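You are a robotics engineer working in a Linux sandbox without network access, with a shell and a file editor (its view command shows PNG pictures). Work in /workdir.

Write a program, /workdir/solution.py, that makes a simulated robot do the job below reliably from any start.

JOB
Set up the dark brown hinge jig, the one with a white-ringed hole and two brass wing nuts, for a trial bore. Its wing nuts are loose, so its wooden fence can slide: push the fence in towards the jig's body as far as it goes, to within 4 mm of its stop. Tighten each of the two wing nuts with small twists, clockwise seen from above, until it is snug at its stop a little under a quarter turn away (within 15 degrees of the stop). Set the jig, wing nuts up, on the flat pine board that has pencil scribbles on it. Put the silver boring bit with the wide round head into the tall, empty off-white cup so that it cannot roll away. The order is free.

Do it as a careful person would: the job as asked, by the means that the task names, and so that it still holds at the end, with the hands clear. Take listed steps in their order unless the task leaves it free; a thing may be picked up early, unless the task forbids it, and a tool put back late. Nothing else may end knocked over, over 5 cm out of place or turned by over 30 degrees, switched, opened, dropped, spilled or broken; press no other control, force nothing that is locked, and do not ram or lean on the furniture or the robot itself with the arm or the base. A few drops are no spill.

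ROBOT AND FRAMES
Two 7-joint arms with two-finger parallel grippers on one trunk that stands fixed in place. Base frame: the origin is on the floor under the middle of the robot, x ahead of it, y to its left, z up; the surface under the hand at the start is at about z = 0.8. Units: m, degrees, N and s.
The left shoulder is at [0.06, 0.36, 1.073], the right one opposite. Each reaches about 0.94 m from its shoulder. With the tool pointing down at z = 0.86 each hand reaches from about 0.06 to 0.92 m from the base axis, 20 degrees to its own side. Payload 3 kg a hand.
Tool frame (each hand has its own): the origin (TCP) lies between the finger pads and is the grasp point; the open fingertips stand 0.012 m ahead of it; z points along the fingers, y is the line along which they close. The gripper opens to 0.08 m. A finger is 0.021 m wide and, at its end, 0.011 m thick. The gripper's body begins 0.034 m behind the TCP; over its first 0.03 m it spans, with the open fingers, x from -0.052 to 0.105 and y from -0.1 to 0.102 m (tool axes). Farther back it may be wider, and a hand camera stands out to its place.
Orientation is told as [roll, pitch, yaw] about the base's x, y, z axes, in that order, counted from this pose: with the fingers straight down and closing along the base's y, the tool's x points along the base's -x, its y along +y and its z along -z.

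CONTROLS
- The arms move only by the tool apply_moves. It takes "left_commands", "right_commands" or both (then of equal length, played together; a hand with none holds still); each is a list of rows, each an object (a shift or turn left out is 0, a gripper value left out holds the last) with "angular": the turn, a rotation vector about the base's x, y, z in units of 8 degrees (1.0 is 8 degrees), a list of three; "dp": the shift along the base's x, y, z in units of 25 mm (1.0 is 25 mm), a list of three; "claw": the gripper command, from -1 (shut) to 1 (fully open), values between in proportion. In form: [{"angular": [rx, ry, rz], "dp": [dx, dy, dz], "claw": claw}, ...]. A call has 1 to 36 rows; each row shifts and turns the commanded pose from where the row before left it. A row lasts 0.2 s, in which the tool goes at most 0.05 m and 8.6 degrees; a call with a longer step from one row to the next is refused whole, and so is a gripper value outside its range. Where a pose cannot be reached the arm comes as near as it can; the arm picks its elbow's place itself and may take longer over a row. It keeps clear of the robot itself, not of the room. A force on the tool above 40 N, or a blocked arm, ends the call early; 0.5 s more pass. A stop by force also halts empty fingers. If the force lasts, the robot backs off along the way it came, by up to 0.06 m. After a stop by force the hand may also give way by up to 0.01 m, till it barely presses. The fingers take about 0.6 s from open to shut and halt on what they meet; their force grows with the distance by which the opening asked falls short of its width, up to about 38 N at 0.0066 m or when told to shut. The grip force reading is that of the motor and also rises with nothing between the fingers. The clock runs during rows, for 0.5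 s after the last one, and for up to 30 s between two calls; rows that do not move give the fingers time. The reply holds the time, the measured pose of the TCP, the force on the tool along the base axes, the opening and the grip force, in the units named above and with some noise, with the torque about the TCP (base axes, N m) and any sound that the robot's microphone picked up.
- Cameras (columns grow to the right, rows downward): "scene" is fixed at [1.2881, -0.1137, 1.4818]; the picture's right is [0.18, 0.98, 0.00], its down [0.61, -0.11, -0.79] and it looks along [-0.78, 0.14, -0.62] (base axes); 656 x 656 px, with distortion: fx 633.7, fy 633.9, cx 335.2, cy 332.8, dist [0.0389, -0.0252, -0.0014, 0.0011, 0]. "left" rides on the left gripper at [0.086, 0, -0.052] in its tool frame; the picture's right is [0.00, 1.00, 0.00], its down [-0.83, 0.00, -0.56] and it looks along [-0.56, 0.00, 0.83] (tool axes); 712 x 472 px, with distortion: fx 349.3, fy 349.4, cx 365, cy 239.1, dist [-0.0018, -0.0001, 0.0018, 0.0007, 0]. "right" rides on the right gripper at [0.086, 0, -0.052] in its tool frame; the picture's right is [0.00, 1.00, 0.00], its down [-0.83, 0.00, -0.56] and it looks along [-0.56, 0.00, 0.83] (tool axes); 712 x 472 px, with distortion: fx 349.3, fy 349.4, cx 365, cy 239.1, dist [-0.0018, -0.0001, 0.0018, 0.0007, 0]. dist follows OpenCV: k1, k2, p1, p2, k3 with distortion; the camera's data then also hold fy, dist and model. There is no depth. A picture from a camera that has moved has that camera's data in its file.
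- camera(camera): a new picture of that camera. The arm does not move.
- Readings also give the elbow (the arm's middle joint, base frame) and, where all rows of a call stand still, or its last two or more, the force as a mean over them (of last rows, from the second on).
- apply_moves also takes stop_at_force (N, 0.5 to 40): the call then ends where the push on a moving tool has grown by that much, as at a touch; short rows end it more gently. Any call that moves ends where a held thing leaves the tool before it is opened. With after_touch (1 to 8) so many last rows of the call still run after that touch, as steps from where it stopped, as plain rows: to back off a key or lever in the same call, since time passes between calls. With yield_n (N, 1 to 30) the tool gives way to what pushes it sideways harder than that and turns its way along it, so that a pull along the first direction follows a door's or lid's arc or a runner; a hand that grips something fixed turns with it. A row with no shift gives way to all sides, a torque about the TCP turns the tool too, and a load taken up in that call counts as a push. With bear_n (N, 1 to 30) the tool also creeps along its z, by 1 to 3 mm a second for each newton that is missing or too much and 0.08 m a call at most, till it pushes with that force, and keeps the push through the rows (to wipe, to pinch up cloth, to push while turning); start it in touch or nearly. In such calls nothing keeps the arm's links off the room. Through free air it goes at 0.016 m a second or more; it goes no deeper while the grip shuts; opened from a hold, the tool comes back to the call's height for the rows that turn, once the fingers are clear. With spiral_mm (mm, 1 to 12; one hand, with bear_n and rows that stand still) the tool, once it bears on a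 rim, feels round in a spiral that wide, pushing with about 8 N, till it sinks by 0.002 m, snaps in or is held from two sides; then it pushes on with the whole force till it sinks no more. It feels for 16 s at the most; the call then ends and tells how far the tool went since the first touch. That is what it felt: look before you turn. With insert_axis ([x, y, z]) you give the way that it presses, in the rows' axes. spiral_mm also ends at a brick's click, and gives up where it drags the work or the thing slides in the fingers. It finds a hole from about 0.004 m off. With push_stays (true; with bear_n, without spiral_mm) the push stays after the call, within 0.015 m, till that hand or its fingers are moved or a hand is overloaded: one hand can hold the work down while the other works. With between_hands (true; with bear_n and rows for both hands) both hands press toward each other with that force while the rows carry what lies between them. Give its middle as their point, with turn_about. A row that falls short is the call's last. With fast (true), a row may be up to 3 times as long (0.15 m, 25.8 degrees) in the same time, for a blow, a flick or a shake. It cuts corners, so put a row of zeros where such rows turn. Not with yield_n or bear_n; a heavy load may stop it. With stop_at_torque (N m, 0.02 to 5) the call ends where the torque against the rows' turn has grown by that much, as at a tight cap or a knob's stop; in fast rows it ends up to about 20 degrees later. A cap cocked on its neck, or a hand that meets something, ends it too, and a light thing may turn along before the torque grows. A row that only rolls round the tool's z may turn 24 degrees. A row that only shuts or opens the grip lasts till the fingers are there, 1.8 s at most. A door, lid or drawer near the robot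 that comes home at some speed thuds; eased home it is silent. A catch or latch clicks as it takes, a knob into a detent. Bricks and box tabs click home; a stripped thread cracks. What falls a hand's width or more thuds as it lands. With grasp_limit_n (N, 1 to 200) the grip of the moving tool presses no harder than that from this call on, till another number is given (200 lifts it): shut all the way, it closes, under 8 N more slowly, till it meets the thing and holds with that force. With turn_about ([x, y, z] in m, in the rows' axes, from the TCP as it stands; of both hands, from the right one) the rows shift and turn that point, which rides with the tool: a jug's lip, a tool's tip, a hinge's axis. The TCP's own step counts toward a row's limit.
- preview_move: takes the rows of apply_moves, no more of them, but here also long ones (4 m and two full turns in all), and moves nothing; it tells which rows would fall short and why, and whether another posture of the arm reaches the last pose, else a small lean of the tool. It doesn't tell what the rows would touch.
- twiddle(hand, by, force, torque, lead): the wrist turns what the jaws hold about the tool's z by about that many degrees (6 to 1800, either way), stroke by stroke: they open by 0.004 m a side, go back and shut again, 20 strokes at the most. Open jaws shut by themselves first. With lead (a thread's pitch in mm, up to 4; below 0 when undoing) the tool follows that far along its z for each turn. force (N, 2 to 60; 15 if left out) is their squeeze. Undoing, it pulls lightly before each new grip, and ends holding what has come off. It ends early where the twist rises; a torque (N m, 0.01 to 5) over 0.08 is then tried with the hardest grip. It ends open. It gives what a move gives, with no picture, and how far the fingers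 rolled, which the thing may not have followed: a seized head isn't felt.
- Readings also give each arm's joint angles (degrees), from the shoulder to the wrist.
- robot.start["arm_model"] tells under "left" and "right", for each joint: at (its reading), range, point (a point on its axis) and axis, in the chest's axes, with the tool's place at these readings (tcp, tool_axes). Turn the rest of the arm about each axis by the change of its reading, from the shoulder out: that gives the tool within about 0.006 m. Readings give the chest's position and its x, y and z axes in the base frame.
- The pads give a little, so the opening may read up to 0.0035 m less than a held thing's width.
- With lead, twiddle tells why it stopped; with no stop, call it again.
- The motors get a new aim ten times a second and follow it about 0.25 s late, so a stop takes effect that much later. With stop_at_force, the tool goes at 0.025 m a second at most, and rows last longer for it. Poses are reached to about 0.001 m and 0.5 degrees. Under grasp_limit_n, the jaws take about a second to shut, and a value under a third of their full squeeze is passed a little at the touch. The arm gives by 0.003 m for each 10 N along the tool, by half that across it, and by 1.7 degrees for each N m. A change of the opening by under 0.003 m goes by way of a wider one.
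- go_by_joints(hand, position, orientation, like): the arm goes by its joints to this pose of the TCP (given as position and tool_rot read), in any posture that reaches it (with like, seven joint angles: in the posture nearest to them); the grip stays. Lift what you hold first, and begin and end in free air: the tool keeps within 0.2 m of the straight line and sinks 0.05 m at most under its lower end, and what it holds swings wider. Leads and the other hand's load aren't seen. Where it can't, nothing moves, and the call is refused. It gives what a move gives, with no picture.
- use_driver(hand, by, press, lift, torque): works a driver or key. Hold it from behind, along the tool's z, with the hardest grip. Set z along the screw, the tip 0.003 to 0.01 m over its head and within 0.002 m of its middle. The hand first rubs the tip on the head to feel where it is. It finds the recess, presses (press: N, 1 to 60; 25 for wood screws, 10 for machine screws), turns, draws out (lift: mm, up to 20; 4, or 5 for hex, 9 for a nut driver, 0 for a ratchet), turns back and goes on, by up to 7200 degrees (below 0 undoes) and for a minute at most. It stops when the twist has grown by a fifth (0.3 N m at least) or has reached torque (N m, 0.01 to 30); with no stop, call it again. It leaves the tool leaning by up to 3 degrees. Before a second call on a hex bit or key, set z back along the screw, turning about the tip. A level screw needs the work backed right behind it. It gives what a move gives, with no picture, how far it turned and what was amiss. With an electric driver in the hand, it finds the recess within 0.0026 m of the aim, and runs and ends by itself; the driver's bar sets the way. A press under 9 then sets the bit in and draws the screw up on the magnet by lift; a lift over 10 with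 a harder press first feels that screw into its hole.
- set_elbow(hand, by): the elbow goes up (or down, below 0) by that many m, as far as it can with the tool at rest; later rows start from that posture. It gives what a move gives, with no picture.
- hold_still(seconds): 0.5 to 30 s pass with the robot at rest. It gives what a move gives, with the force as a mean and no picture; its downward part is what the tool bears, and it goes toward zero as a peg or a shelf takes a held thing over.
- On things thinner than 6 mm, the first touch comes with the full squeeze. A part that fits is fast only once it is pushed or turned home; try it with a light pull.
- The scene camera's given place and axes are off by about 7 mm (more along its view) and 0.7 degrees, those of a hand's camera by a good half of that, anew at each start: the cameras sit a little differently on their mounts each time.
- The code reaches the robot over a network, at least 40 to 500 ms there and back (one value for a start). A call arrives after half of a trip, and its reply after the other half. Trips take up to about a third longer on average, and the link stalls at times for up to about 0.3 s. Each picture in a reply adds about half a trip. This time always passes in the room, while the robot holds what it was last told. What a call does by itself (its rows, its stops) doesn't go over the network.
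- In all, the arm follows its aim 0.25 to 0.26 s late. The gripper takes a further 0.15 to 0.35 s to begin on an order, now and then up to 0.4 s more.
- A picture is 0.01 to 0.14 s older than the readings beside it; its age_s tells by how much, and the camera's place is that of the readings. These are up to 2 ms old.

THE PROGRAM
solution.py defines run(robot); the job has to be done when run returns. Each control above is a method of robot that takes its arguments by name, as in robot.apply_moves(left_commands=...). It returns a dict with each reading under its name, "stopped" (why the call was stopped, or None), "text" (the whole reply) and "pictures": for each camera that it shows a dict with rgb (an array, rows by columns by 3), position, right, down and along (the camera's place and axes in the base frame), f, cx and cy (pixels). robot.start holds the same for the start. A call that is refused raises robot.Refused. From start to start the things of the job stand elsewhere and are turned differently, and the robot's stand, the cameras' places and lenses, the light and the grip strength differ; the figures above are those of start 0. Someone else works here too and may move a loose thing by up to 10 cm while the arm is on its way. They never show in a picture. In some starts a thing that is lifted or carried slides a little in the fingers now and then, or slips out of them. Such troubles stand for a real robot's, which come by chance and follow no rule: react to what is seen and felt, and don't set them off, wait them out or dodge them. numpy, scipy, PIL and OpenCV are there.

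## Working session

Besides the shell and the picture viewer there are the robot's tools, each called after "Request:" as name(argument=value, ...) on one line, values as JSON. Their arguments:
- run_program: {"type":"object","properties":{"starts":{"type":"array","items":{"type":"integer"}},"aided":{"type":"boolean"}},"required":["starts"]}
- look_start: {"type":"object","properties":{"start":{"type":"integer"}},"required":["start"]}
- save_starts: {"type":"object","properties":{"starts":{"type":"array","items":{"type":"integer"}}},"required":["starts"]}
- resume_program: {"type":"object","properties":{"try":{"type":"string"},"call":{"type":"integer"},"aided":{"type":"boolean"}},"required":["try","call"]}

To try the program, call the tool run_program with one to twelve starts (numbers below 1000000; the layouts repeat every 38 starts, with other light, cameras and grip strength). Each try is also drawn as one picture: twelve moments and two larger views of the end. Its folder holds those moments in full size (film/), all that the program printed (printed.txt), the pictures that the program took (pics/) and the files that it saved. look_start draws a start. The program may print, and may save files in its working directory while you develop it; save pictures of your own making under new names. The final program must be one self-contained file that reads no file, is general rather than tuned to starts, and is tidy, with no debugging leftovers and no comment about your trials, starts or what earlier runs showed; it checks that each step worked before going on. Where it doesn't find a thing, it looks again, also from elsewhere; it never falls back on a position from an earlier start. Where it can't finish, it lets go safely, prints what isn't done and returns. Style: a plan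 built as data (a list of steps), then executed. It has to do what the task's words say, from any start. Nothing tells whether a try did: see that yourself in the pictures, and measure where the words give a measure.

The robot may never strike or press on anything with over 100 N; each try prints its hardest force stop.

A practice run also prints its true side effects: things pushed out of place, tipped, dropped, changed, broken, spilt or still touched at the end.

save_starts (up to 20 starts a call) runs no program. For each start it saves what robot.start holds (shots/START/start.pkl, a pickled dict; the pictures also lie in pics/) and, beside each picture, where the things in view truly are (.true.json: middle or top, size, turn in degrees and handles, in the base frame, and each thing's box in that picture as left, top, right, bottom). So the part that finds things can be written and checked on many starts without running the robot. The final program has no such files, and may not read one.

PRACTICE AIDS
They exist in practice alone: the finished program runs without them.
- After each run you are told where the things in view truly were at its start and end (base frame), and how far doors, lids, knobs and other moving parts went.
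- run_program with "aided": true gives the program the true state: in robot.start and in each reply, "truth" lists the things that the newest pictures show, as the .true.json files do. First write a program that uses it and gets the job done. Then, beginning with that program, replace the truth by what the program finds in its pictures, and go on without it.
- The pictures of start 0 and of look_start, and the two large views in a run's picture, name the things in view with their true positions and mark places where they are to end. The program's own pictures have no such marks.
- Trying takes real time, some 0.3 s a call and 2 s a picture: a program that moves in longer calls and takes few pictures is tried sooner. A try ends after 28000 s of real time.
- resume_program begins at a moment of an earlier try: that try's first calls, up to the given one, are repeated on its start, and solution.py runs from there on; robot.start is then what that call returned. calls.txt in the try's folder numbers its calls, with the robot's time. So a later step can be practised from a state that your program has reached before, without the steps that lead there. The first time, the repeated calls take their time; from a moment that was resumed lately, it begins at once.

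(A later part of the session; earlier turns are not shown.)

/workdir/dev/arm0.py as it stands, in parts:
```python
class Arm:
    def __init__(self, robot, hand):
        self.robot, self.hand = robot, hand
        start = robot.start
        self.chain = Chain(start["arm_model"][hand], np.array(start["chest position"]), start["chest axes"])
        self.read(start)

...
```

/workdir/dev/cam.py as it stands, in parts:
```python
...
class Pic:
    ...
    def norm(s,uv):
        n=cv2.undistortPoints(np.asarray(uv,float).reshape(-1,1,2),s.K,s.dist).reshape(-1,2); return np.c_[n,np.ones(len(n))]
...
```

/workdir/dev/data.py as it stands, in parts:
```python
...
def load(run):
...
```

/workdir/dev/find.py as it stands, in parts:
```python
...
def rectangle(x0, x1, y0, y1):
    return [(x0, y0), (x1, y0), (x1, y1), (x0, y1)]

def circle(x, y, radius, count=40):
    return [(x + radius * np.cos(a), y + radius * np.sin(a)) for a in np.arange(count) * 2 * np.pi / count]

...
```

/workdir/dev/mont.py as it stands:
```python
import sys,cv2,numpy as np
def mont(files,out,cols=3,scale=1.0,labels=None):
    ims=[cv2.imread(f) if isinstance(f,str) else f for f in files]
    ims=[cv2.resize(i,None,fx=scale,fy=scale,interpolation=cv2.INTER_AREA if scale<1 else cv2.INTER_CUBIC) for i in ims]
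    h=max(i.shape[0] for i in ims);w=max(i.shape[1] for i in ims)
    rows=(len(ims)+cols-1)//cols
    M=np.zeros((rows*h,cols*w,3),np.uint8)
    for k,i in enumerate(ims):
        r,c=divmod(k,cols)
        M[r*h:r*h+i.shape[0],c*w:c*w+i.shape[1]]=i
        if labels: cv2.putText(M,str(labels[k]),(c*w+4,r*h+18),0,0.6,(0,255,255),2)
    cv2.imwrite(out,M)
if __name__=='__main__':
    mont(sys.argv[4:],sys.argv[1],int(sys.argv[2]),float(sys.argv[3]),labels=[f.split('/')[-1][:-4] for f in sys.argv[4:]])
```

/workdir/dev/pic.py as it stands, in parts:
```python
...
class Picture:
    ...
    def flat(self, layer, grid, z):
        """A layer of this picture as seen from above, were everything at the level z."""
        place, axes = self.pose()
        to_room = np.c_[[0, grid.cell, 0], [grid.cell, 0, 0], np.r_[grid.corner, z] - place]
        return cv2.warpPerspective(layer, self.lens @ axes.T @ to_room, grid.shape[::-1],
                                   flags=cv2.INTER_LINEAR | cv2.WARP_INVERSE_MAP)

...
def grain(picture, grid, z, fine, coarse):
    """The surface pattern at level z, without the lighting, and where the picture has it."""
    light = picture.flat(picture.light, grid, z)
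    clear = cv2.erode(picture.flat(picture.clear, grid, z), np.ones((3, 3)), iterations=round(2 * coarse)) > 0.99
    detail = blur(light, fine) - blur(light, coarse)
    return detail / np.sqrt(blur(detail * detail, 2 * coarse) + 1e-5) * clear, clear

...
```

View /workdir/dev/v.png

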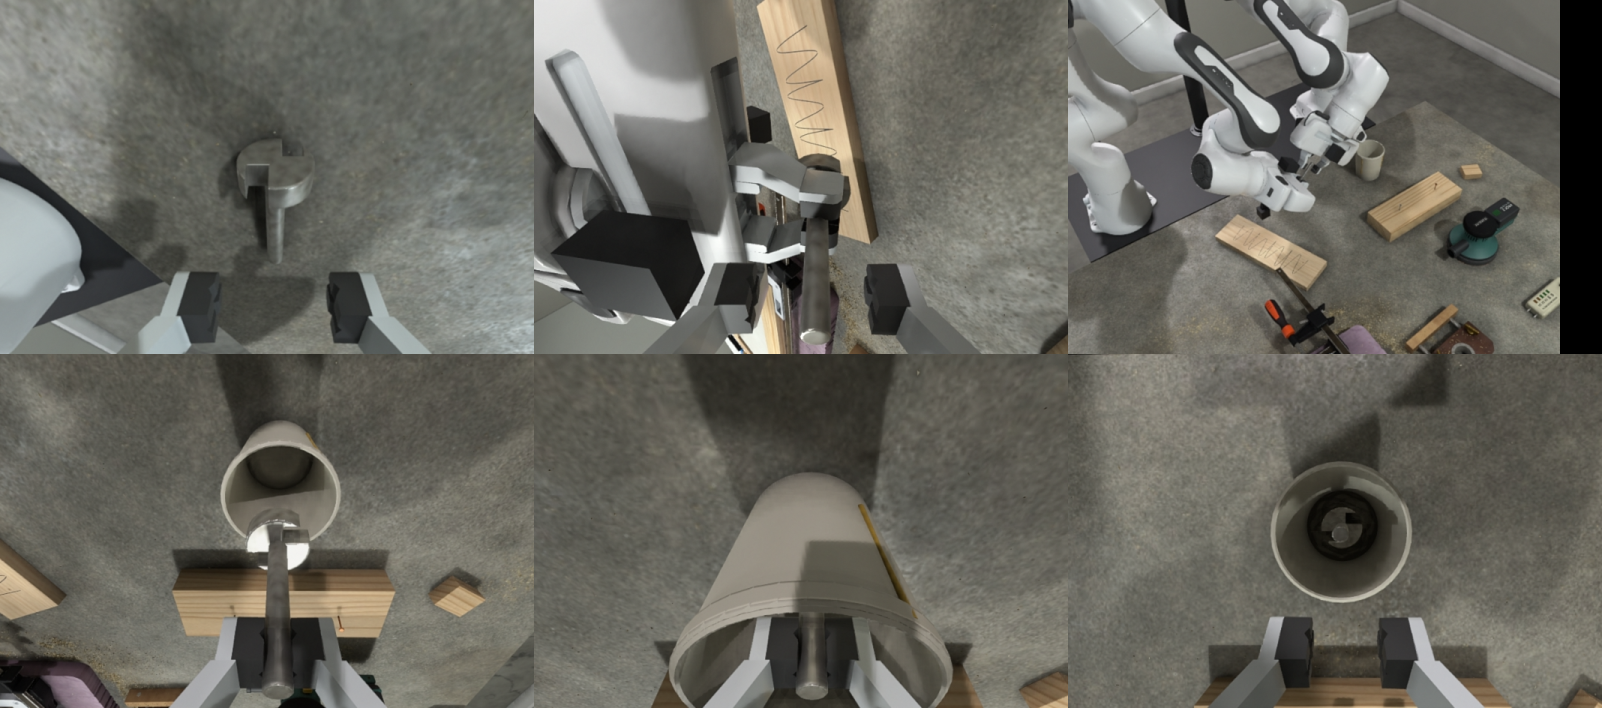

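```bash
mkdir -p /workdir/src; cd /workdir; cat > src/a_head.py <<'E'
"""Sets up the hinge jig for a trial bore and puts the boring bit into the cup.

The hand cameras find the things by their edges and measure a height map of the bench. Every grasp and path is
chosen against that map and the arms' reach. PLAN, at the end of the file, lists the steps and their checks.
A pose of a thing is [x, y, z, yaw, pitch, roll]; a pose of a hand is a place and a rotation matrix.
"""
import itertools
from collections import namedtuple

import cv2
import numpy as np
from scipy import fft
from scipy.optimize import least_squares
from scipy.spatial.transform import Rotation

TABLE = 0.8
BOARD_TOP = TABLE + 0.019
CUP_RIM = TABLE + 0.09
TRAVEL = 0.97  # a hand moves freely from this height on
UP = np.array([0.0, 0.0, 1.0])
LEVEL = np.array([1.0, 1.0, 0.0])

FINGERS_DOWN = np.diag([-1.0, 1.0, -1.0])
FINGERTIP = 0.012
CAMERA_AT = np.array([0.086, 0.0, -0.052])
CAMERA_AXES = np.array([[0.0, 1.0, 0.0], [-0.8266, 0.0, -0.5628], [-0.5628, 0.0, 0.8266]])


class Trouble(Exception):
    """An action did not go as expected."""


# ---------------------------------------------------------------------------------------------------- geometry

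def turn(yaw, pitch=0.0, roll=0.0):
    angles = np.stack(np.broadcast_arrays(yaw, pitch, roll), -1)
    return Rotation.from_euler("ZYX", angles, degrees=True).as_matrix()


def tool(yaw, pitch=0.0, roll=0.0):
    return turn(yaw, pitch, roll) @ FINGERS_DOWN


def frame(pose):
    return turn(*pose[3:])


def placed(points, pose):
    """Points of a thing, from its own frame into the base frame."""
    return np.asarray(points) @ frame(pose).T + pose[:3]


def carried(points, places, rots):
    """The same points in many poses at once."""
    return points @ np.swapaxes(rots, -1, -2) + places[..., None, :]


def wrap(angle, period=360.0):
    return (angle + period / 2) % period - period / 2


def apart(a, b):
    """The level distance between two places."""
    return np.linalg.norm(a[..., :2] - b[..., :2], axis=-1)


def mesh(*ranges):
    """Every combination of the given values, one to a row."""
    return np.array(list(itertools.product(*ranges)), float)


def sheet(x0, x1, y0, y1, z, step=0.014):
    """Points that cover a level rectangle."""
    return mesh(np.linspace(x0, x1, int((x1 - x0) / step) + 2), np.linspace(y0, y1, int((y1 - y0) / step) + 2), [z])


def gripper_shape(opening):
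    """Points on the gripper's underside, in the tool frame."""
    fingers = [(x, side * (opening / 2 + y), z) for x in (-0.009, 0.009) for side in (-1, 1)
               for y, z in ((0.0, FINGERTIP), (0.011, FINGERTIP), (0.018, -0.006), (0.026, -0.028))]
    return np.vstack([fingers, sheet(-0.03, 0.03, -0.101, 0.101, -0.034), sheet(-0.052, 0.105, -0.022, 0.022, -0.034)])
E
cat > src/b_arm.py <<'E'


# -------------------------------------------------------------------------------------------------------- arms

class Chain:
    """Kinematics of one arm, for many poses at once. Joint angles are in radians."""

    REST = np.radians([0, 10, 0, 110, 0, 65, -45])
    SWUNG = np.radians([-60, 0, 75, 0, 55, 0, 0])
    FOLDED = np.radians([0, -35, 0, 50, 0, -30, 0])

    def __init__(self, model, chest, chest_axes):
        axes = np.array(chest_axes).T
        self.at = np.radians(model["at"])
        self.low = np.radians(model["range"])[:, 0] + np.radians([6, 12, 6, 30, 6, 6, 6])
        self.high = np.radians(model["range"])[:, 1] - np.radians([6, 12, 6, 2, 6, 6, 6])
        self.points = np.array(model["point"]) @ axes.T + chest
        self.axes = np.array(model["axis"]) @ axes.T
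        self.axes /= np.linalg.norm(self.axes, axis=1, keepdims=True)
        self.tcp = axes @ model["tcp"] + chest
        self.tool_axes = Rotation.from_matrix(axes @ np.array(model["tool_axes"]).T).as_matrix()
        self.shoulder = self.points[0]
        self.sense = np.sign(self.axes[0, 2])

    def forward(self, joints):
        rot, shift = np.tile(np.eye(3), (len(joints), 1, 1)), np.zeros((len(joints), 3))
        points, axes = [], []
        for j in range(7):
            points.append(rot @ self.points[j] + shift)
            axes.append(rot @ self.axes[j])
            cross = np.cross(np.eye(3), self.axes[j])
            angle = (joints[:, j] - self.at[j])[:, None, None]
            rot = rot @ (np.eye(3) + np.sin(angle) * cross + (1 - np.cos(angle)) * (cross @ cross))
            shift = points[-1] - rot @ self.points[j]
        return rot @ self.tcp + shift, rot @ self.tool_axes, np.stack(points, 1), np.stack(axes, 1)

    def solve(self, places, rots, joints):
        """Joint angles for the poses, starting from the given ones, and which of the poses they reach."""
        joints = np.clip(joints, self.low, self.high)
        for _ in range(35):
            tcp, rot, points, axes = self.forward(joints)
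            error = np.hstack([places - tcp, 0.3 * Rotation.from_matrix(rots @ rot.transpose(0, 2, 1)).as_rotvec()])
            if np.abs(error).max() < 3e-4:
                break
            rates = np.concatenate([np.cross(axes, tcp[:, None] - points), 0.3 * axes], 2)
            pull = (rates @ error[..., None])[..., 0]
            rates *= ~((joints <= self.low) & (pull < 0) | (joints >= self.high) & (pull > 0))[..., None]
            step = (rates @ np.linalg.solve(rates.transpose(0, 2, 1) @ rates + 2e-4 * np.eye(6), error[..., None]))[..., 0]
            joints = np.clip(joints + step / np.maximum(1, np.abs(step).max(1, keepdims=True) / 0.3), self.low, self.high)
        return joints, (np.linalg.norm(error, axis=1) < 0.0015) & (points[:, 3, 2] > self.shoulder[2] - 0.02)

    def postures(self, places, rots):
        """Like solve, from a plain posture; the elbow swings aside only where the hand is close to the shoulder."""
        rots = np.reshape(rots, (-1, 3, 3))
        places = np.broadcast_to(places, (len(rots), 3))
        bearing = np.arctan2(places[:, 1] - self.shoulder[1], places[:, 0] - self.shoulder[0])
        yaw = np.arctan2(-rots[:, 1, 0] - rots[:, 0, 1], rots[:, 1, 1] - rots[:, 0, 0])
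        plain = np.tile(self.REST, (len(rots), 1))
        plain[:, 0] = self.sense * bearing
        plain[:, 6] += wrap(self.sense * (bearing - yaw) - self.REST[6], 2 * np.pi)
        joints, ok = self.solve(places, rots, plain)
        for swing in (-1, 1):
            todo = ~ok & (apart(places, self.shoulder) < 0.45)
            if todo.any():
                joints[todo], ok[todo] = self.solve(places[todo], rots[todo], plain[todo] + self.FOLDED + swing * self.SWUNG)
        return joints, ok

    def strain(self, joints):
        """How awkward each posture is: a swung elbow, or joints near their limits."""
        room = np.minimum(joints - self.low, self.high - joints)
        return 0.5 * np.abs(joints[..., 2]) + 3 * np.maximum(0.2 - room, 0).sum(-1)


class Arm:
    """One arm with its gripper and camera, and its latest readings."""

    def __init__(self, robot, hand):
        self.robot, self.hand = robot, hand
        self.side = 1 if hand == "left" else -1
        self.chain = Chain(robot.start["arm_model"][hand], np.array(robot.start["chest position"]), robot.start["chest axes"])
        self.mount = np.zeros(6)  # how far the camera sits off its given place and axes
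        self.load = None  # the opening at which the fingers hold something
        self.read(robot.start)

    def read(self, reply):
        self.place = np.array(reply[self.hand + "_position"])
        self.rot = tool(*reply[self.hand + "_tool_rot"][::-1])
        self.joints = np.radians(reply[self.hand + "_joint angles"])
        self.opening = reply[self.hand + "_opening"]
        self.stopped = reply.get("stopped")

    def call(self, control, **arguments):
        try:
            self.read(control(**arguments))
        except self.robot.Refused as refusal:
            raise Trouble(f"the {self.hand} arm refused a move ({refusal})") from None
        if self.load and self.opening < self.load - 0.005:
            self.load = None
            raise Trouble(f"the {self.hand} hand lost what it held")

    def play(self, rows, **options):
        for first in range(0, len(rows), 36):
            self.call(self.robot.apply_moves, **{self.hand + "_commands": rows[first:first + 36]}, **options)
            if self.stopped:
                break

    def glide(self, *poses, pace=0.025, swing=7.0, **options):
        """Straight lines through the poses, at most pace metres and swing degrees a row."""
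        rows, place, rot = [], self.place, self.rot
        for next_place, next_rot in poses:
            shift, spin = next_place - place, Rotation.from_matrix(next_rot @ rot.T).as_rotvec(degrees=True)
            count = int(max(np.linalg.norm(shift) / pace, np.linalg.norm(spin) / swing)) + 1
            rows += [{"dp": (shift / count / 0.025).tolist(), "angular": (spin / count / 8).tolist()}] * count
            place, rot = next_place, next_rot
        self.play(rows, **options)

    def move(self, *poses, within=0.012, **pace):
        """A glide through free air that has to arrive; one that ends a little off is corrected."""
        self.glide(*poses, **pace)
        if not self.stopped and np.linalg.norm(self.place - poses[-1][0]) > within:
            self.glide(poses[-1], **pace)
        self.expect(poses[-1][0], within + 0.003)

    def feel(self, place, rot, force):
        """A slow glide that ends at the first touch. Returns how far it fell short."""
        self.glide((place, rot), pace=0.005, swing=2.5, stop_at_force=force)
        return np.linalg.norm(self.place - place)

    def expect(self, place, within):
        if self.stopped or np.linalg.norm(self.place - place) > within:
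            raise Trouble(f"the {self.hand} hand did not arrive ({self.stopped or 'out of reach'})")

    def rise(self, z=TRAVEL):
        if self.place[2] < z - 0.01:
            self.glide((self.place * LEVEL + z * UP, self.rot))

    def jump(self, place, rot, like=None):
        """Goes by the joints to a pose in free air, in a posture like the given one if there is one."""
        joints, ok = self.chain.postures(place, rot) if like is None else self.chain.solve(place[None], rot[None], like[None])
        self.rise()
        angles = Rotation.from_matrix(rot @ FINGERS_DOWN).as_euler("xyz", degrees=True)
        self.call(self.robot.go_by_joints, hand=self.hand, position=place.tolist(), orientation=angles.tolist(),
                  like=np.degrees(joints[0] if ok[0] or like is None else like).tolist())
        self.expect(place, 0.006)

    def park(self):
        place = np.array([0.36, self.side * 0.58, 1.15])
        if np.linalg.norm(self.place - place) > 0.02:
            self.jump(place, tool(0))

    def open(self, opening):
        self.load = None
        if abs(self.opening - opening) > 0.001:
            self.play([{"claw": min(opening, 0.08) / 0.04 - 1}])

    def grasp(self, least, most, what):
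        """Shuts the fingers, which have to come to rest at an opening between the two given."""
        self.play([{"claw": -1.0}])
        if not least <= self.opening <= most:
            raise Trouble(f"the fingers are {1000 * self.opening:.0f} mm apart, so they do not hold {what}")
        self.load = self.opening

    def let_go(self):
        """Sets down whatever the hand holds, opens it a little and lifts it clear."""
        if self.load:
            self.feel(self.place * LEVEL + (TABLE + FINGERTIP) * UP, self.rot, 6)
        self.open(self.opening + 0.009)
        self.rise()

    def picture(self):
        self.call(self.robot.hold_still, seconds=0.5)
        return Picture(self.robot.camera(camera=self.hand)["pictures"][self.hand], self.mount, self.opening)
E
cat > src/c_pic.py <<'E'


# ---------------------------------------------------------------------------------------------------- pictures

def blur(image, sigma):
    return cv2.GaussianBlur(image, (0, 0), sigma)


def box(image, size):
    return cv2.blur(image, (size, size))


def disc(radius):
    return cv2.getStructuringElement(cv2.MORPH_ELLIPSE, (2 * radius + 1,) * 2)


def sample(layer, pixels):
    values = cv2.remap(layer, pixels.reshape(-1, pixels.shape[-2], 2).astype(np.float32), None, cv2.INTER_LINEAR)
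    return values.reshape(pixels.shape[:-1] + layer.shape[2:])


def edge_field(tones, clear, axes):
    """For each cell: the cosine and sine of twice the direction of the edge there, and the edge's strength."""
    du, dv = np.gradient(tones * np.float32([1, 2, 2]), axis=axes)
    uu, uv, vv = (du * du).sum(2), (du * dv).sum(2), (dv * dv).sum(2)
    scale = clear / (uu + vv + 12 * np.median((uu + vv)[clear]) + 1e-9)
    return np.dstack([(vv - uu) * scale, -2 * uv * scale, (uu + vv) * scale]).astype(np.float32)


class Grid:
    """Square cells on a level plane: rows run along the base's x, columns along its y."""

    def __init__(self, centre, half_x, half_y, cell):
        self.cell = cell
        self.shape = (2 * round(half_x / cell) + 1, 2 * round(half_y / cell) + 1)
        self.corner = np.array(centre[:2]) - cell * (np.array(self.shape) // 2)

    def places(self, cells, z):
        xy = self.corner + self.cell * np.asarray(cells)
        return np.concatenate([xy, np.full(xy.shape[:-1] + (1,), z)], -1)

    def plane(self):
        return self.places(np.moveaxis(np.indices(self.shape), 0, -1), TABLE)

    def index(self, places):
        cells = np.rint((places[..., :2] - self.corner) / self.cell).astype(int)
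        return np.clip(cells[..., 0], 0, self.shape[0] - 1), np.clip(cells[..., 1], 0, self.shape[1] - 1)


WORKSPACE = Grid((0.62, -0.03), 0.46, 0.79, 0.003)


class Picture:
    """A hand camera's picture without its lens distortion.

    tones holds brightness, redness and yellowness as logarithms, measured from the picture's usual (the table's).
    clear is 1 where the picture shows the bench as it is now.
    """

    def __init__(self, data, mount, opening):
        self.mount = mount
        self.lens = np.array([[data["f"], 0, data["cx"]], [0, data.get("fy", data["f"]), data["cy"]], [0, 0, 1]])
        self.place = np.array(data["position"], float)
        self.axes = Rotation.from_matrix(np.array([data["right"], data["down"], data["along"]]).T).as_matrix()
        rgb = np.ascontiguousarray(data["rgb"], np.uint8)
        maps = cv2.initUndistortRectifyMap(self.lens, np.array(data.get("dist", np.zeros(5)), float), None, self.lens,
                                           rgb.shape[1::-1], cv2.CV_32FC1)
        rgb = cv2.remap(rgb, *maps, cv2.INTER_CUBIC, borderMode=cv2.BORDER_REPLICATE).astype(np.float32) + 8
        self.clear = np.zeros(rgb.shape[:2], np.float32)
        self.clear[4:-4, 4:-4] = 1
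        for side in (-1, 1):
            finger = [(x, side * (opening / 2 + y), z) for x in (-0.015, 0.015)
                      for y, z in ((-0.007, 0.018), (0.016, 0.018), (-0.007, -0.04), (0.034, -0.04))]
            pixels = (finger - CAMERA_AT) @ (self.lens @ CAMERA_AXES).T
            self.hide(pixels[:, :2] / pixels[:, 2:])
        red, green, blue = cv2.split(np.log(rgb))
        soft = max(1, 0.28 / (self.place[2] - TABLE))
        tones = np.dstack([blur(np.log(rgb.mean(2)), 0.8 * soft), blur(red - green, 1.3 * soft), blur(green - blue, 1.3 * soft)])
        self.tones = tones - np.median(tones[::4, ::4][self.clear[::4, ::4] > 0], axis=0)
        self.edges = edge_field(self.tones, self.clear > 0, (1, 0))

    def hide(self, pixels):
        cv2.fillConvexPoly(self.clear, cv2.convexHull(np.clip(pixels, -5000, 5000).astype(np.int32)), 0)

    def pose(self, mount=None):
        mount = self.mount if mount is None else mount
        return self.place + self.axes @ mount[:3], self.axes @ Rotation.from_rotvec(mount[3:]).as_matrix()

    def project(self, places):
        place, axes = self.pose()
        seen = (places - place.astype(places.dtype)) @ (axes @ self.lens.T).astype(places.dtype)
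        return seen[..., :2] / np.maximum(seen[..., 2:], 1e-3)

    def cast(self, pixels, mount=None):
        """Where the rays through these pixels meet the table."""
        place, axes = self.pose(mount)
        rays = np.c_[pixels, np.ones(len(pixels))] @ (axes @ np.linalg.inv(self.lens)).T
        return place + rays * ((TABLE - place[2]) / rays[:, 2:])

    def shows(self, places):
        return sample(self.clear, self.project(np.atleast_2d(places))) > 0.99

    def flat(self, layer, grid, z):
        """A layer of this picture as seen from above, were everything at the level z."""
        place, axes = self.pose()
        to_room = np.c_[[0, grid.cell, 0], [grid.cell, 0, 0], np.r_[grid.corner, z] - place]
        return cv2.warpPerspective(layer, self.lens @ axes.T @ to_room, grid.shape[::-1],
                                   flags=cv2.INTER_LINEAR | cv2.WARP_INVERSE_MAP)

    def softened(self, grid):
        """The tones, blurred to suit the grid's cells, with clear as a fourth layer."""
        sigma = 0.33 * grid.cell * self.lens[0, 0] / (self.place[2] - TABLE)
        return np.dstack([blur(self.tones, sigma), cv2.erode(self.clear, disc(round(3 * sigma) + 1))])


def table_matches(a, b):
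    """Pixels of two pictures that show the same spots of the table's grain."""
    middle = np.array([[a.lens[0, 2], 200.0]])
    grid = Grid((a.cast(middle)[0] + b.cast(middle)[0]) / 2, 0.27, 0.33, 0.0012)
    half, reach, grains, both = 15, 16, [], np.ones(grid.shape, np.float32)
    for picture in (a, b):
        light = picture.flat(picture.tones, grid, TABLE)[..., 0]
        detail = light - blur(light, 3)
        grains.append(detail / np.sqrt(blur(detail * detail, 6) + 1e-5))
        both *= picture.flat(picture.clear, grid, TABLE)
    both = cv2.erode(both, np.ones((2 * half + 13,) * 2)) > 0.99
    spots, shifts, edge = [], [], half + reach
    for row, col in itertools.product(*(range(edge, size - edge, 27) for size in grid.shape)):
        if not both[row, col]:
            continue
        fit = cv2.matchTemplate(grains[1][row - edge:row + edge + 1, col - edge:col + edge + 1],
                                grains[0][row - half:row + half + 1, col - half:col + half + 1], cv2.TM_CCOEFF_NORMED)
        i, j = np.unravel_index(fit.argmax(), fit.shape)
        if min(i, j) > 0 and max(i, j) < 2 * reach:
            best, peaks = fit[i, j], ((i, fit[i - 1:i + 2, j].copy()), (j, fit[i, j - 1:j + 2].copy()))
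            fit[max(i - 3, 0):i + 4, max(j - 3, 0):j + 4] = 0
            if best > max(0.35, 1.4 * fit.max()):
                spots.append((row, col))
                shifts.append([k - reach + (v[0] - v[2]) / (2 * (v[0] + v[2] - 2 * v[1]) - 1e-9) for k, v in peaks])
    spots, shifts = np.reshape(spots, (-1, 2)), np.reshape(shifts, (-1, 2))
    return a.project(grid.places(spots, TABLE)), b.project(grid.places(spots + shifts, TABLE))


def fit_mount(pictures, mount):
    """The shift and turn of a hand camera under which its pictures agree on the table's grain."""
    matches = [(a, b, *table_matches(a, b)) for a, b in itertools.combinations(pictures, 2) if apart(a.place, b.place) < 0.45]
    spread = np.array([0.003] * 3 + [0.006] * 3)

    def misfit(guess):
        gaps = [(a.cast(one, guess) - b.cast(two, guess))[:, :2] for a, b, one, two in matches]
        return 1000 * np.concatenate(gaps + [np.zeros((0, 2))])

    for scale, power in ((4.0, 0.5), (1.5, 0.75), (0.6, 1), (0.5, 1)):
        weights = (1 + (misfit(mount) ** 2).sum(1, keepdims=True) / scale ** 2) ** -power
        mount = least_squares(lambda guess: np.r_[(weights * misfit(guess)).ravel(), guess / spread], mount, x_scale=spread).x
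    return mount
E
cat > dev/cover.py <<'E'
import pickle,sys;sys.path.insert(0,'dev')
exec(open('src/a_head.py').read()+open('src/b_arm.py').read()+open('src/c_pic.py').read())
from mont import mont
st=pickle.load(open('shots/0/start.pkl','rb'))
def cover(S,z=1.24):
    N=0
    for hand,s in(('left',1),('right',-1)):
        ch=Chain(st['arm_model'][hand],np.array(st['chest position']),st['chest axes'])
        for x,y,yaw,pitch in S:
            R=tool(s*yaw,pitch); cam=np.array([x,s*y,z]); q,ok=ch.postures(cam-R@CAMERA_AT,R)
            if s==1 or not ok[0]: print(hand,ok,np.round(np.degrees(q[0])),ch.strain(q).round(2))
            A=CAMERA_AXES@R.T
            p=Picture(dict(f=349,cx=356,cy=236,position=cam,right=A[0],down=A[1],along=A[2],rgb=np.random.randint(0,255,(472,712,3))),np.zeros(6),0)
            pl=WORKSPACE.plane(); N=N+(p.flat(p.clear,WORKSPACE,.81)>.99)*(apart(pl,cam)<.56)
    im=cv2.applyColorMap(np.clip(N*36,0,255).astype(np.uint8),cv2.COLORMAP_TURBO)
    for x,y in((.25,-.65),(.35,-.7),(.93,.32),(.92,-.23),(.39,.62),(.25,0),(.93,0)):
        i,j=WORKSPACE.index(np.array([x,y])); cv2.circle(im,(int(j),int(i)),8,(255,255,255),1); print(N[i,j],end=' ')
    print(); return im
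A=[(.30,.14,20,28),(.30,.6,-10,28),(.48,.56,10,26),(.50,.26,-25,30),(.68,.36,0,12),(.64,.08,-30,12)]
B=[(.36,.30,-15,32),(.38,.66,25,25),(.58,.52,-10,15),(.70,.24,-20,5),(.52,.04,-45,22),(.28,.02,-10,25)]
mont([cover(A),cover(B)],'dev/v.png',2,1.2)
E
python3 dev/cover.py
```

```text
left [ True] [ 29. -25.  -4. 131.  18.  94.  43.] [0.04]
left [ True] [-33. -20.   4. 127. -16.  96. -38.] [0.03]
left [ True] [-22.  10.   0.  91.  -5. 105. -12.] [0.]
left [ True] [ 16.   9.   0.  93.  -5. 108.  -9.] [0.]
left [False] [ -0.  49.   0.  36.  -0. 116.   0.] [0.6]
left [False] [ 27.  54.  -1.  36.  -0. 118.  -4.] [0.61]
right [False] [  0.  49.  -0.  36.   0. 116.  -0.] [0.6]
right [False] [ 27.  54.  -1.  36.   0. 118.  -4.] [0.61]
1 2 3 3 3 4 2 
left [ True] [ 12. -16.   0. 122.  -1. 106.  -2.] [0.]
left [ True] [-39.   4.   1.  99.  -6. 102. -13.] [0.01]
left [ True] [-12.  19.   0.  77.  -6.  98. -22.] [0.]
left [False] [ 12.  54.  -1.  36.  -0. 112.  -8.] [0.61]
left [ True] [ 37.  30.  -0.  61.  -3. 111.  -9.] [0.]
left [ True] [ 47.  -8.  -2. 113.  14.  95.  34.] [0.02]
right [False] [ 12.  54.  -1.  36.   0. 112.  -9.] [0.61]
2 2 1 4 2 6 4 
```

View /workdir/dev/v.png

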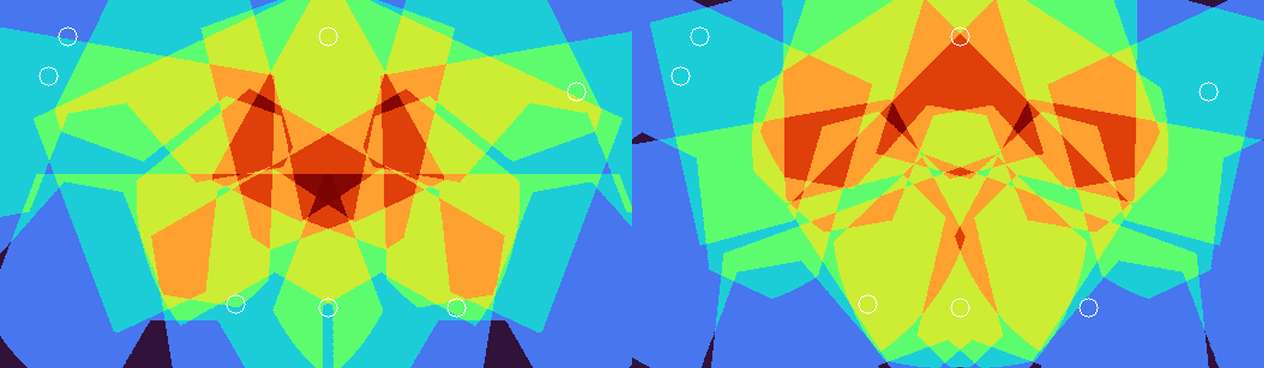

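```bash
cd /workdir; ls; ls src dev; cat src/a_head.py; cat src/b_arm.py
```

```text
dev
pics
runs
shots
solution.py
src
start0
dev:
arm0.py
cal1.py
cam.py
cover.py
data.py
find.py
hm1.py
kin.py
look1.py
m0.png
m1.png
m2.png
m3.png
mont.py
pic.py
relief.py
relief2.py
summ.py
t2.py
t3.py
t4.py
t_find.py
v.png
v2.png
x1.py
x2.py
x3.py
x4.py
x5.py
x6.py
x7.py
xlib.py

src:
a_head.py
b_arm.py
c_pic.py
"""Sets up the hinge jig for a trial bore and puts the boring bit into the cup.

The hand cameras find the things by their edges and measure a height map of the bench. Every grasp and path is
chosen against that map and the arms' reach. PLAN, at the end of the file, lists the steps and their checks.
A pose of a thing is [x, y, z, yaw, pitch, roll]; a pose of a hand is a place and a rotation matrix.
"""
import itertools
from collections import namedtuple

import cv2
import numpy as np
from scipy import fft
from scipy.optimize import least_squares
from scipy.spatial.transform import Rotation

TABLE = 0.8
BOARD_TOP = TABLE + 0.019
CUP_RIM = TABLE + 0.09
TRAVEL = 0.97  # a hand moves freely from this height on
UP = np.array([0.0, 0.0, 1.0])
LEVEL = np.array([1.0, 1.0, 0.0])

FINGERS_DOWN = np.diag([-1.0, 1.0, -1.0])
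FINGERTIP = 0.012
CAMERA_AT = np.array([0.086, 0.0, -0.052])
CAMERA_AXES = np.array([[0.0, 1.0, 0.0], [-0.8266, 0.0, -0.5628], [-0.5628, 0.0, 0.8266]])


class Trouble(Exception):
    """An action did not go as expected."""


# ---------------------------------------------------------------------------------------------------- geometry

def turn(yaw, pitch=0.0, roll=0.0):
    angles = np.stack(np.broadcast_arrays(yaw, pitch, roll), -1)
    return Rotation.from_euler("ZYX", angles, degrees=True).as_matrix()


def tool(yaw, pitch=0.0, roll=0.0):
    return turn(yaw, pitch, roll) @ FINGERS_DOWN


def frame(pose):
    return turn(*pose[3:])


def placed(points, pose):
    """Points of a thing, from its own frame into the base frame."""
    return np.asarray(points) @ frame(pose).T + pose[:3]


def carried(points, places, rots):
    """The same points in many poses at once."""
    return points @ np.swapaxes(rots, -1, -2) + places[..., None, :]


def wrap(angle, period=360.0):
    return (angle + period / 2) % period - period / 2


def apart(a, b):
    """The level distance between two places."""
    return np.linalg.norm(a[..., :2] - b[..., :2], axis=-1)


def mesh(*ranges):
    """Every combination of the given values, one to a row."""
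    return np.array(list(itertools.product(*ranges)), float)


def sheet(x0, x1, y0, y1, z, step=0.014):
    """Points that cover a level rectangle."""
    return mesh(np.linspace(x0, x1, int((x1 - x0) / step) + 2), np.linspace(y0, y1, int((y1 - y0) / step) + 2), [z])


def gripper_shape(opening):
    """Points on the gripper's underside, in the tool frame."""
    fingers = [(x, side * (opening / 2 + y), z) for x in (-0.009, 0.009) for side in (-1, 1)
               for y, z in ((0.0, FINGERTIP), (0.011, FINGERTIP), (0.018, -0.006), (0.026, -0.028))]
    return np.vstack([fingers, sheet(-0.03, 0.03, -0.101, 0.101, -0.034), sheet(-0.052, 0.105, -0.022, 0.022, -0.034)])


# -------------------------------------------------------------------------------------------------------- arms

class Chain:
    """Kinematics of one arm, for many poses at once. Joint angles are in radians."""

    REST = np.radians([0, 10, 0, 110, 0, 65, -45])
    SWUNG = np.radians([-60, 0, 75, 0, 55, 0, 0])
    FOLDED = np.radians([0, -35, 0, 50, 0, -30, 0])

    def __init__(self, model, chest, chest_axes):
        axes = np.array(chest_axes).T
        self.at = np.radians(model["at"])
        self.low = np.radians(model["range"])[:, 0] + np.radians([6, 12, 6, 30, 6, 6, 6])
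        self.high = np.radians(model["range"])[:, 1] - np.radians([6, 12, 6, 2, 6, 6, 6])
        self.points = np.array(model["point"]) @ axes.T + chest
        self.axes = np.array(model["axis"]) @ axes.T
        self.axes /= np.linalg.norm(self.axes, axis=1, keepdims=True)
        self.tcp = axes @ model["tcp"] + chest
        self.tool_axes = Rotation.from_matrix(axes @ np.array(model["tool_axes"]).T).as_matrix()
        self.shoulder = self.points[0]
        self.sense = np.sign(self.axes[0, 2])

    def forward(self, joints):
        rot, shift = np.tile(np.eye(3), (len(joints), 1, 1)), np.zeros((len(joints), 3))
        points, axes = [], []
        for j in range(7):
            points.append(rot @ self.points[j] + shift)
            axes.append(rot @ self.axes[j])
            cross = np.cross(np.eye(3), self.axes[j])
            angle = (joints[:, j] - self.at[j])[:, None, None]
            rot = rot @ (np.eye(3) + np.sin(angle) * cross + (1 - np.cos(angle)) * (cross @ cross))
            shift = points[-1] - rot @ self.points[j]
        return rot @ self.tcp + shift, rot @ self.tool_axes, np.stack(points, 1), np.stack(axes, 1)

    def solve(self, places, rots, joints):
        """Joint angles for the poses, starting from the given ones, and which of the poses they reach."""
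        joints = np.clip(joints, self.low, self.high)
        for _ in range(35):
            tcp, rot, points, axes = self.forward(joints)
            error = np.hstack([places - tcp, 0.3 * Rotation.from_matrix(rots @ rot.transpose(0, 2, 1)).as_rotvec()])
            if np.abs(error).max() < 3e-4:
                break
            rates = np.concatenate([np.cross(axes, tcp[:, None] - points), 0.3 * axes], 2)
            pull = (rates @ error[..., None])[..., 0]
            rates *= ~((joints <= self.low) & (pull < 0) | (joints >= self.high) & (pull > 0))[..., None]
            step = (rates @ np.linalg.solve(rates.transpose(0, 2, 1) @ rates + 2e-4 * np.eye(6), error[..., None]))[..., 0]
            joints = np.clip(joints + step / np.maximum(1, np.abs(step).max(1, keepdims=True) / 0.3), self.low, self.high)
        return joints, (np.linalg.norm(error, axis=1) < 0.0015) & (points[:, 3, 2] > self.shoulder[2] - 0.02)

    def postures(self, places, rots):
        """Like solve, from a plain posture; the elbow swings aside only where the hand is close to the shoulder."""
        rots = np.reshape(rots, (-1, 3, 3))
        places = np.broadcast_to(places, (len(rots), 3))
        bearing = np.arctan2(places[:, 1] - self.shoulder[1], places[:, 0] - self.shoulder[0])
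        yaw = np.arctan2(-rots[:, 1, 0] - rots[:, 0, 1], rots[:, 1, 1] - rots[:, 0, 0])
        plain = np.tile(self.REST, (len(rots), 1))
        plain[:, 0] = self.sense * bearing
        plain[:, 6] += wrap(self.sense * (bearing - yaw) - self.REST[6], 2 * np.pi)
        joints, ok = self.solve(places, rots, plain)
        for swing in (-1, 1):
            todo = ~ok & (apart(places, self.shoulder) < 0.45)
            if todo.any():
                joints[todo], ok[todo] = self.solve(places[todo], rots[todo], plain[todo] + self.FOLDED + swing * self.SWUNG)
        return joints, ok

    def strain(self, joints):
        """How awkward each posture is: a swung elbow, or joints near their limits."""
        room = np.minimum(joints - self.low, self.high - joints)
        return 0.5 * np.abs(joints[..., 2]) + 3 * np.maximum(0.2 - room, 0).sum(-1)


class Arm:
    """One arm with its gripper and camera, and its latest readings."""

    def __init__(self, robot, hand):
        self.robot, self.hand = robot, hand
        self.side = 1 if hand == "left" else -1
        self.chain = Chain(robot.start["arm_model"][hand], np.array(robot.start["chest position"]), robot.start["chest axes"])
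        self.mount = np.zeros(6)  # how far the camera sits off its given place and axes
        self.load = None  # the opening at which the fingers hold something
        self.read(robot.start)

    def read(self, reply):
        self.place = np.array(reply[self.hand + "_position"])
        self.rot = tool(*reply[self.hand + "_tool_rot"][::-1])
        self.joints = np.radians(reply[self.hand + "_joint angles"])
        self.opening = reply[self.hand + "_opening"]
        self.stopped = reply.get("stopped")

    def call(self, control, **arguments):
        try:
            self.read(control(**arguments))
        except self.robot.Refused as refusal:
            raise Trouble(f"the {self.hand} arm refused a move ({refusal})") from None
        if self.load and self.opening < self.load - 0.005:
            self.load = None
            raise Trouble(f"the {self.hand} hand lost what it held")

    def play(self, rows, **options):
        for first in range(0, len(rows), 36):
            self.call(self.robot.apply_moves, **{self.hand + "_commands": rows[first:first + 36]}, **options)
            if self.stopped:
                break

    def glide(self, *poses, pace=0.025, swing=7.0, **options):
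        """Straight lines through the poses, at most pace metres and swing degrees a row."""
        rows, place, rot = [], self.place, self.rot
        for next_place, next_rot in poses:
            shift, spin = next_place - place, Rotation.from_matrix(next_rot @ rot.T).as_rotvec(degrees=True)
            count = int(max(np.linalg.norm(shift) / pace, np.linalg.norm(spin) / swing)) + 1
            rows += [{"dp": (shift / count / 0.025).tolist(), "angular": (spin / count / 8).tolist()}] * count
            place, rot = next_place, next_rot
        self.play(rows, **options)

    def move(self, *poses, within=0.012, **pace):
        """A glide through free air that has to arrive; one that ends a little off is corrected."""
        self.glide(*poses, **pace)
        if not self.stopped and np.linalg.norm(self.place - poses[-1][0]) > within:
            self.glide(poses[-1], **pace)
        self.expect(poses[-1][0], within + 0.003)

    def feel(self, place, rot, force):
        """A slow glide that ends at the first touch. Returns how far it fell short."""
        self.glide((place, rot), pace=0.005, swing=2.5, stop_at_force=force)
        return np.linalg.norm(self.place - place)

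    def expect(self, place, within):
        if self.stopped or np.linalg.norm(self.place - place) > within:
            raise Trouble(f"the {self.hand} hand did not arrive ({self.stopped or 'out of reach'})")

    def rise(self, z=TRAVEL):
        if self.place[2] < z - 0.01:
            self.glide((self.place * LEVEL + z * UP, self.rot))

    def jump(self, place, rot, like=None):
        """Goes by the joints to a pose in free air, in a posture like the given one if there is one."""
        joints, ok = self.chain.postures(place, rot) if like is None else self.chain.solve(place[None], rot[None], like[None])
        self.rise()
        angles = Rotation.from_matrix(rot @ FINGERS_DOWN).as_euler("xyz", degrees=True)
        self.call(self.robot.go_by_joints, hand=self.hand, position=place.tolist(), orientation=angles.tolist(),
                  like=np.degrees(joints[0] if ok[0] or like is None else like).tolist())
        self.expect(place, 0.006)

    def park(self):
        place = np.array([0.36, self.side * 0.58, 1.15])
        if np.linalg.norm(self.place - place) > 0.02:
            self.jump(place, tool(0))

    def open(self, opening):
        self.load = None
        if abs(self.opening - opening) > 0.001:
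            self.play([{"claw": min(opening, 0.08) / 0.04 - 1}])

    def grasp(self, least, most, what):
        """Shuts the fingers, which have to come to rest at an opening between the two given."""
        self.play([{"claw": -1.0}])
        if not least <= self.opening <= most:
            raise Trouble(f"the fingers are {1000 * self.opening:.0f} mm apart, so they do not hold {what}")
        self.load = self.opening

    def let_go(self):
        """Sets down whatever the hand holds, opens it a little and lifts it clear."""
        if self.load:
            self.feel(self.place * LEVEL + (TABLE + FINGERTIP) * UP, self.rot, 6)
        self.open(self.opening + 0.009)
        self.rise()

    def picture(self):
        self.call(self.robot.hold_still, seconds=0.5)
        return Picture(self.robot.camera(camera=self.hand)["pictures"][self.hand], self.mount, self.opening)
```

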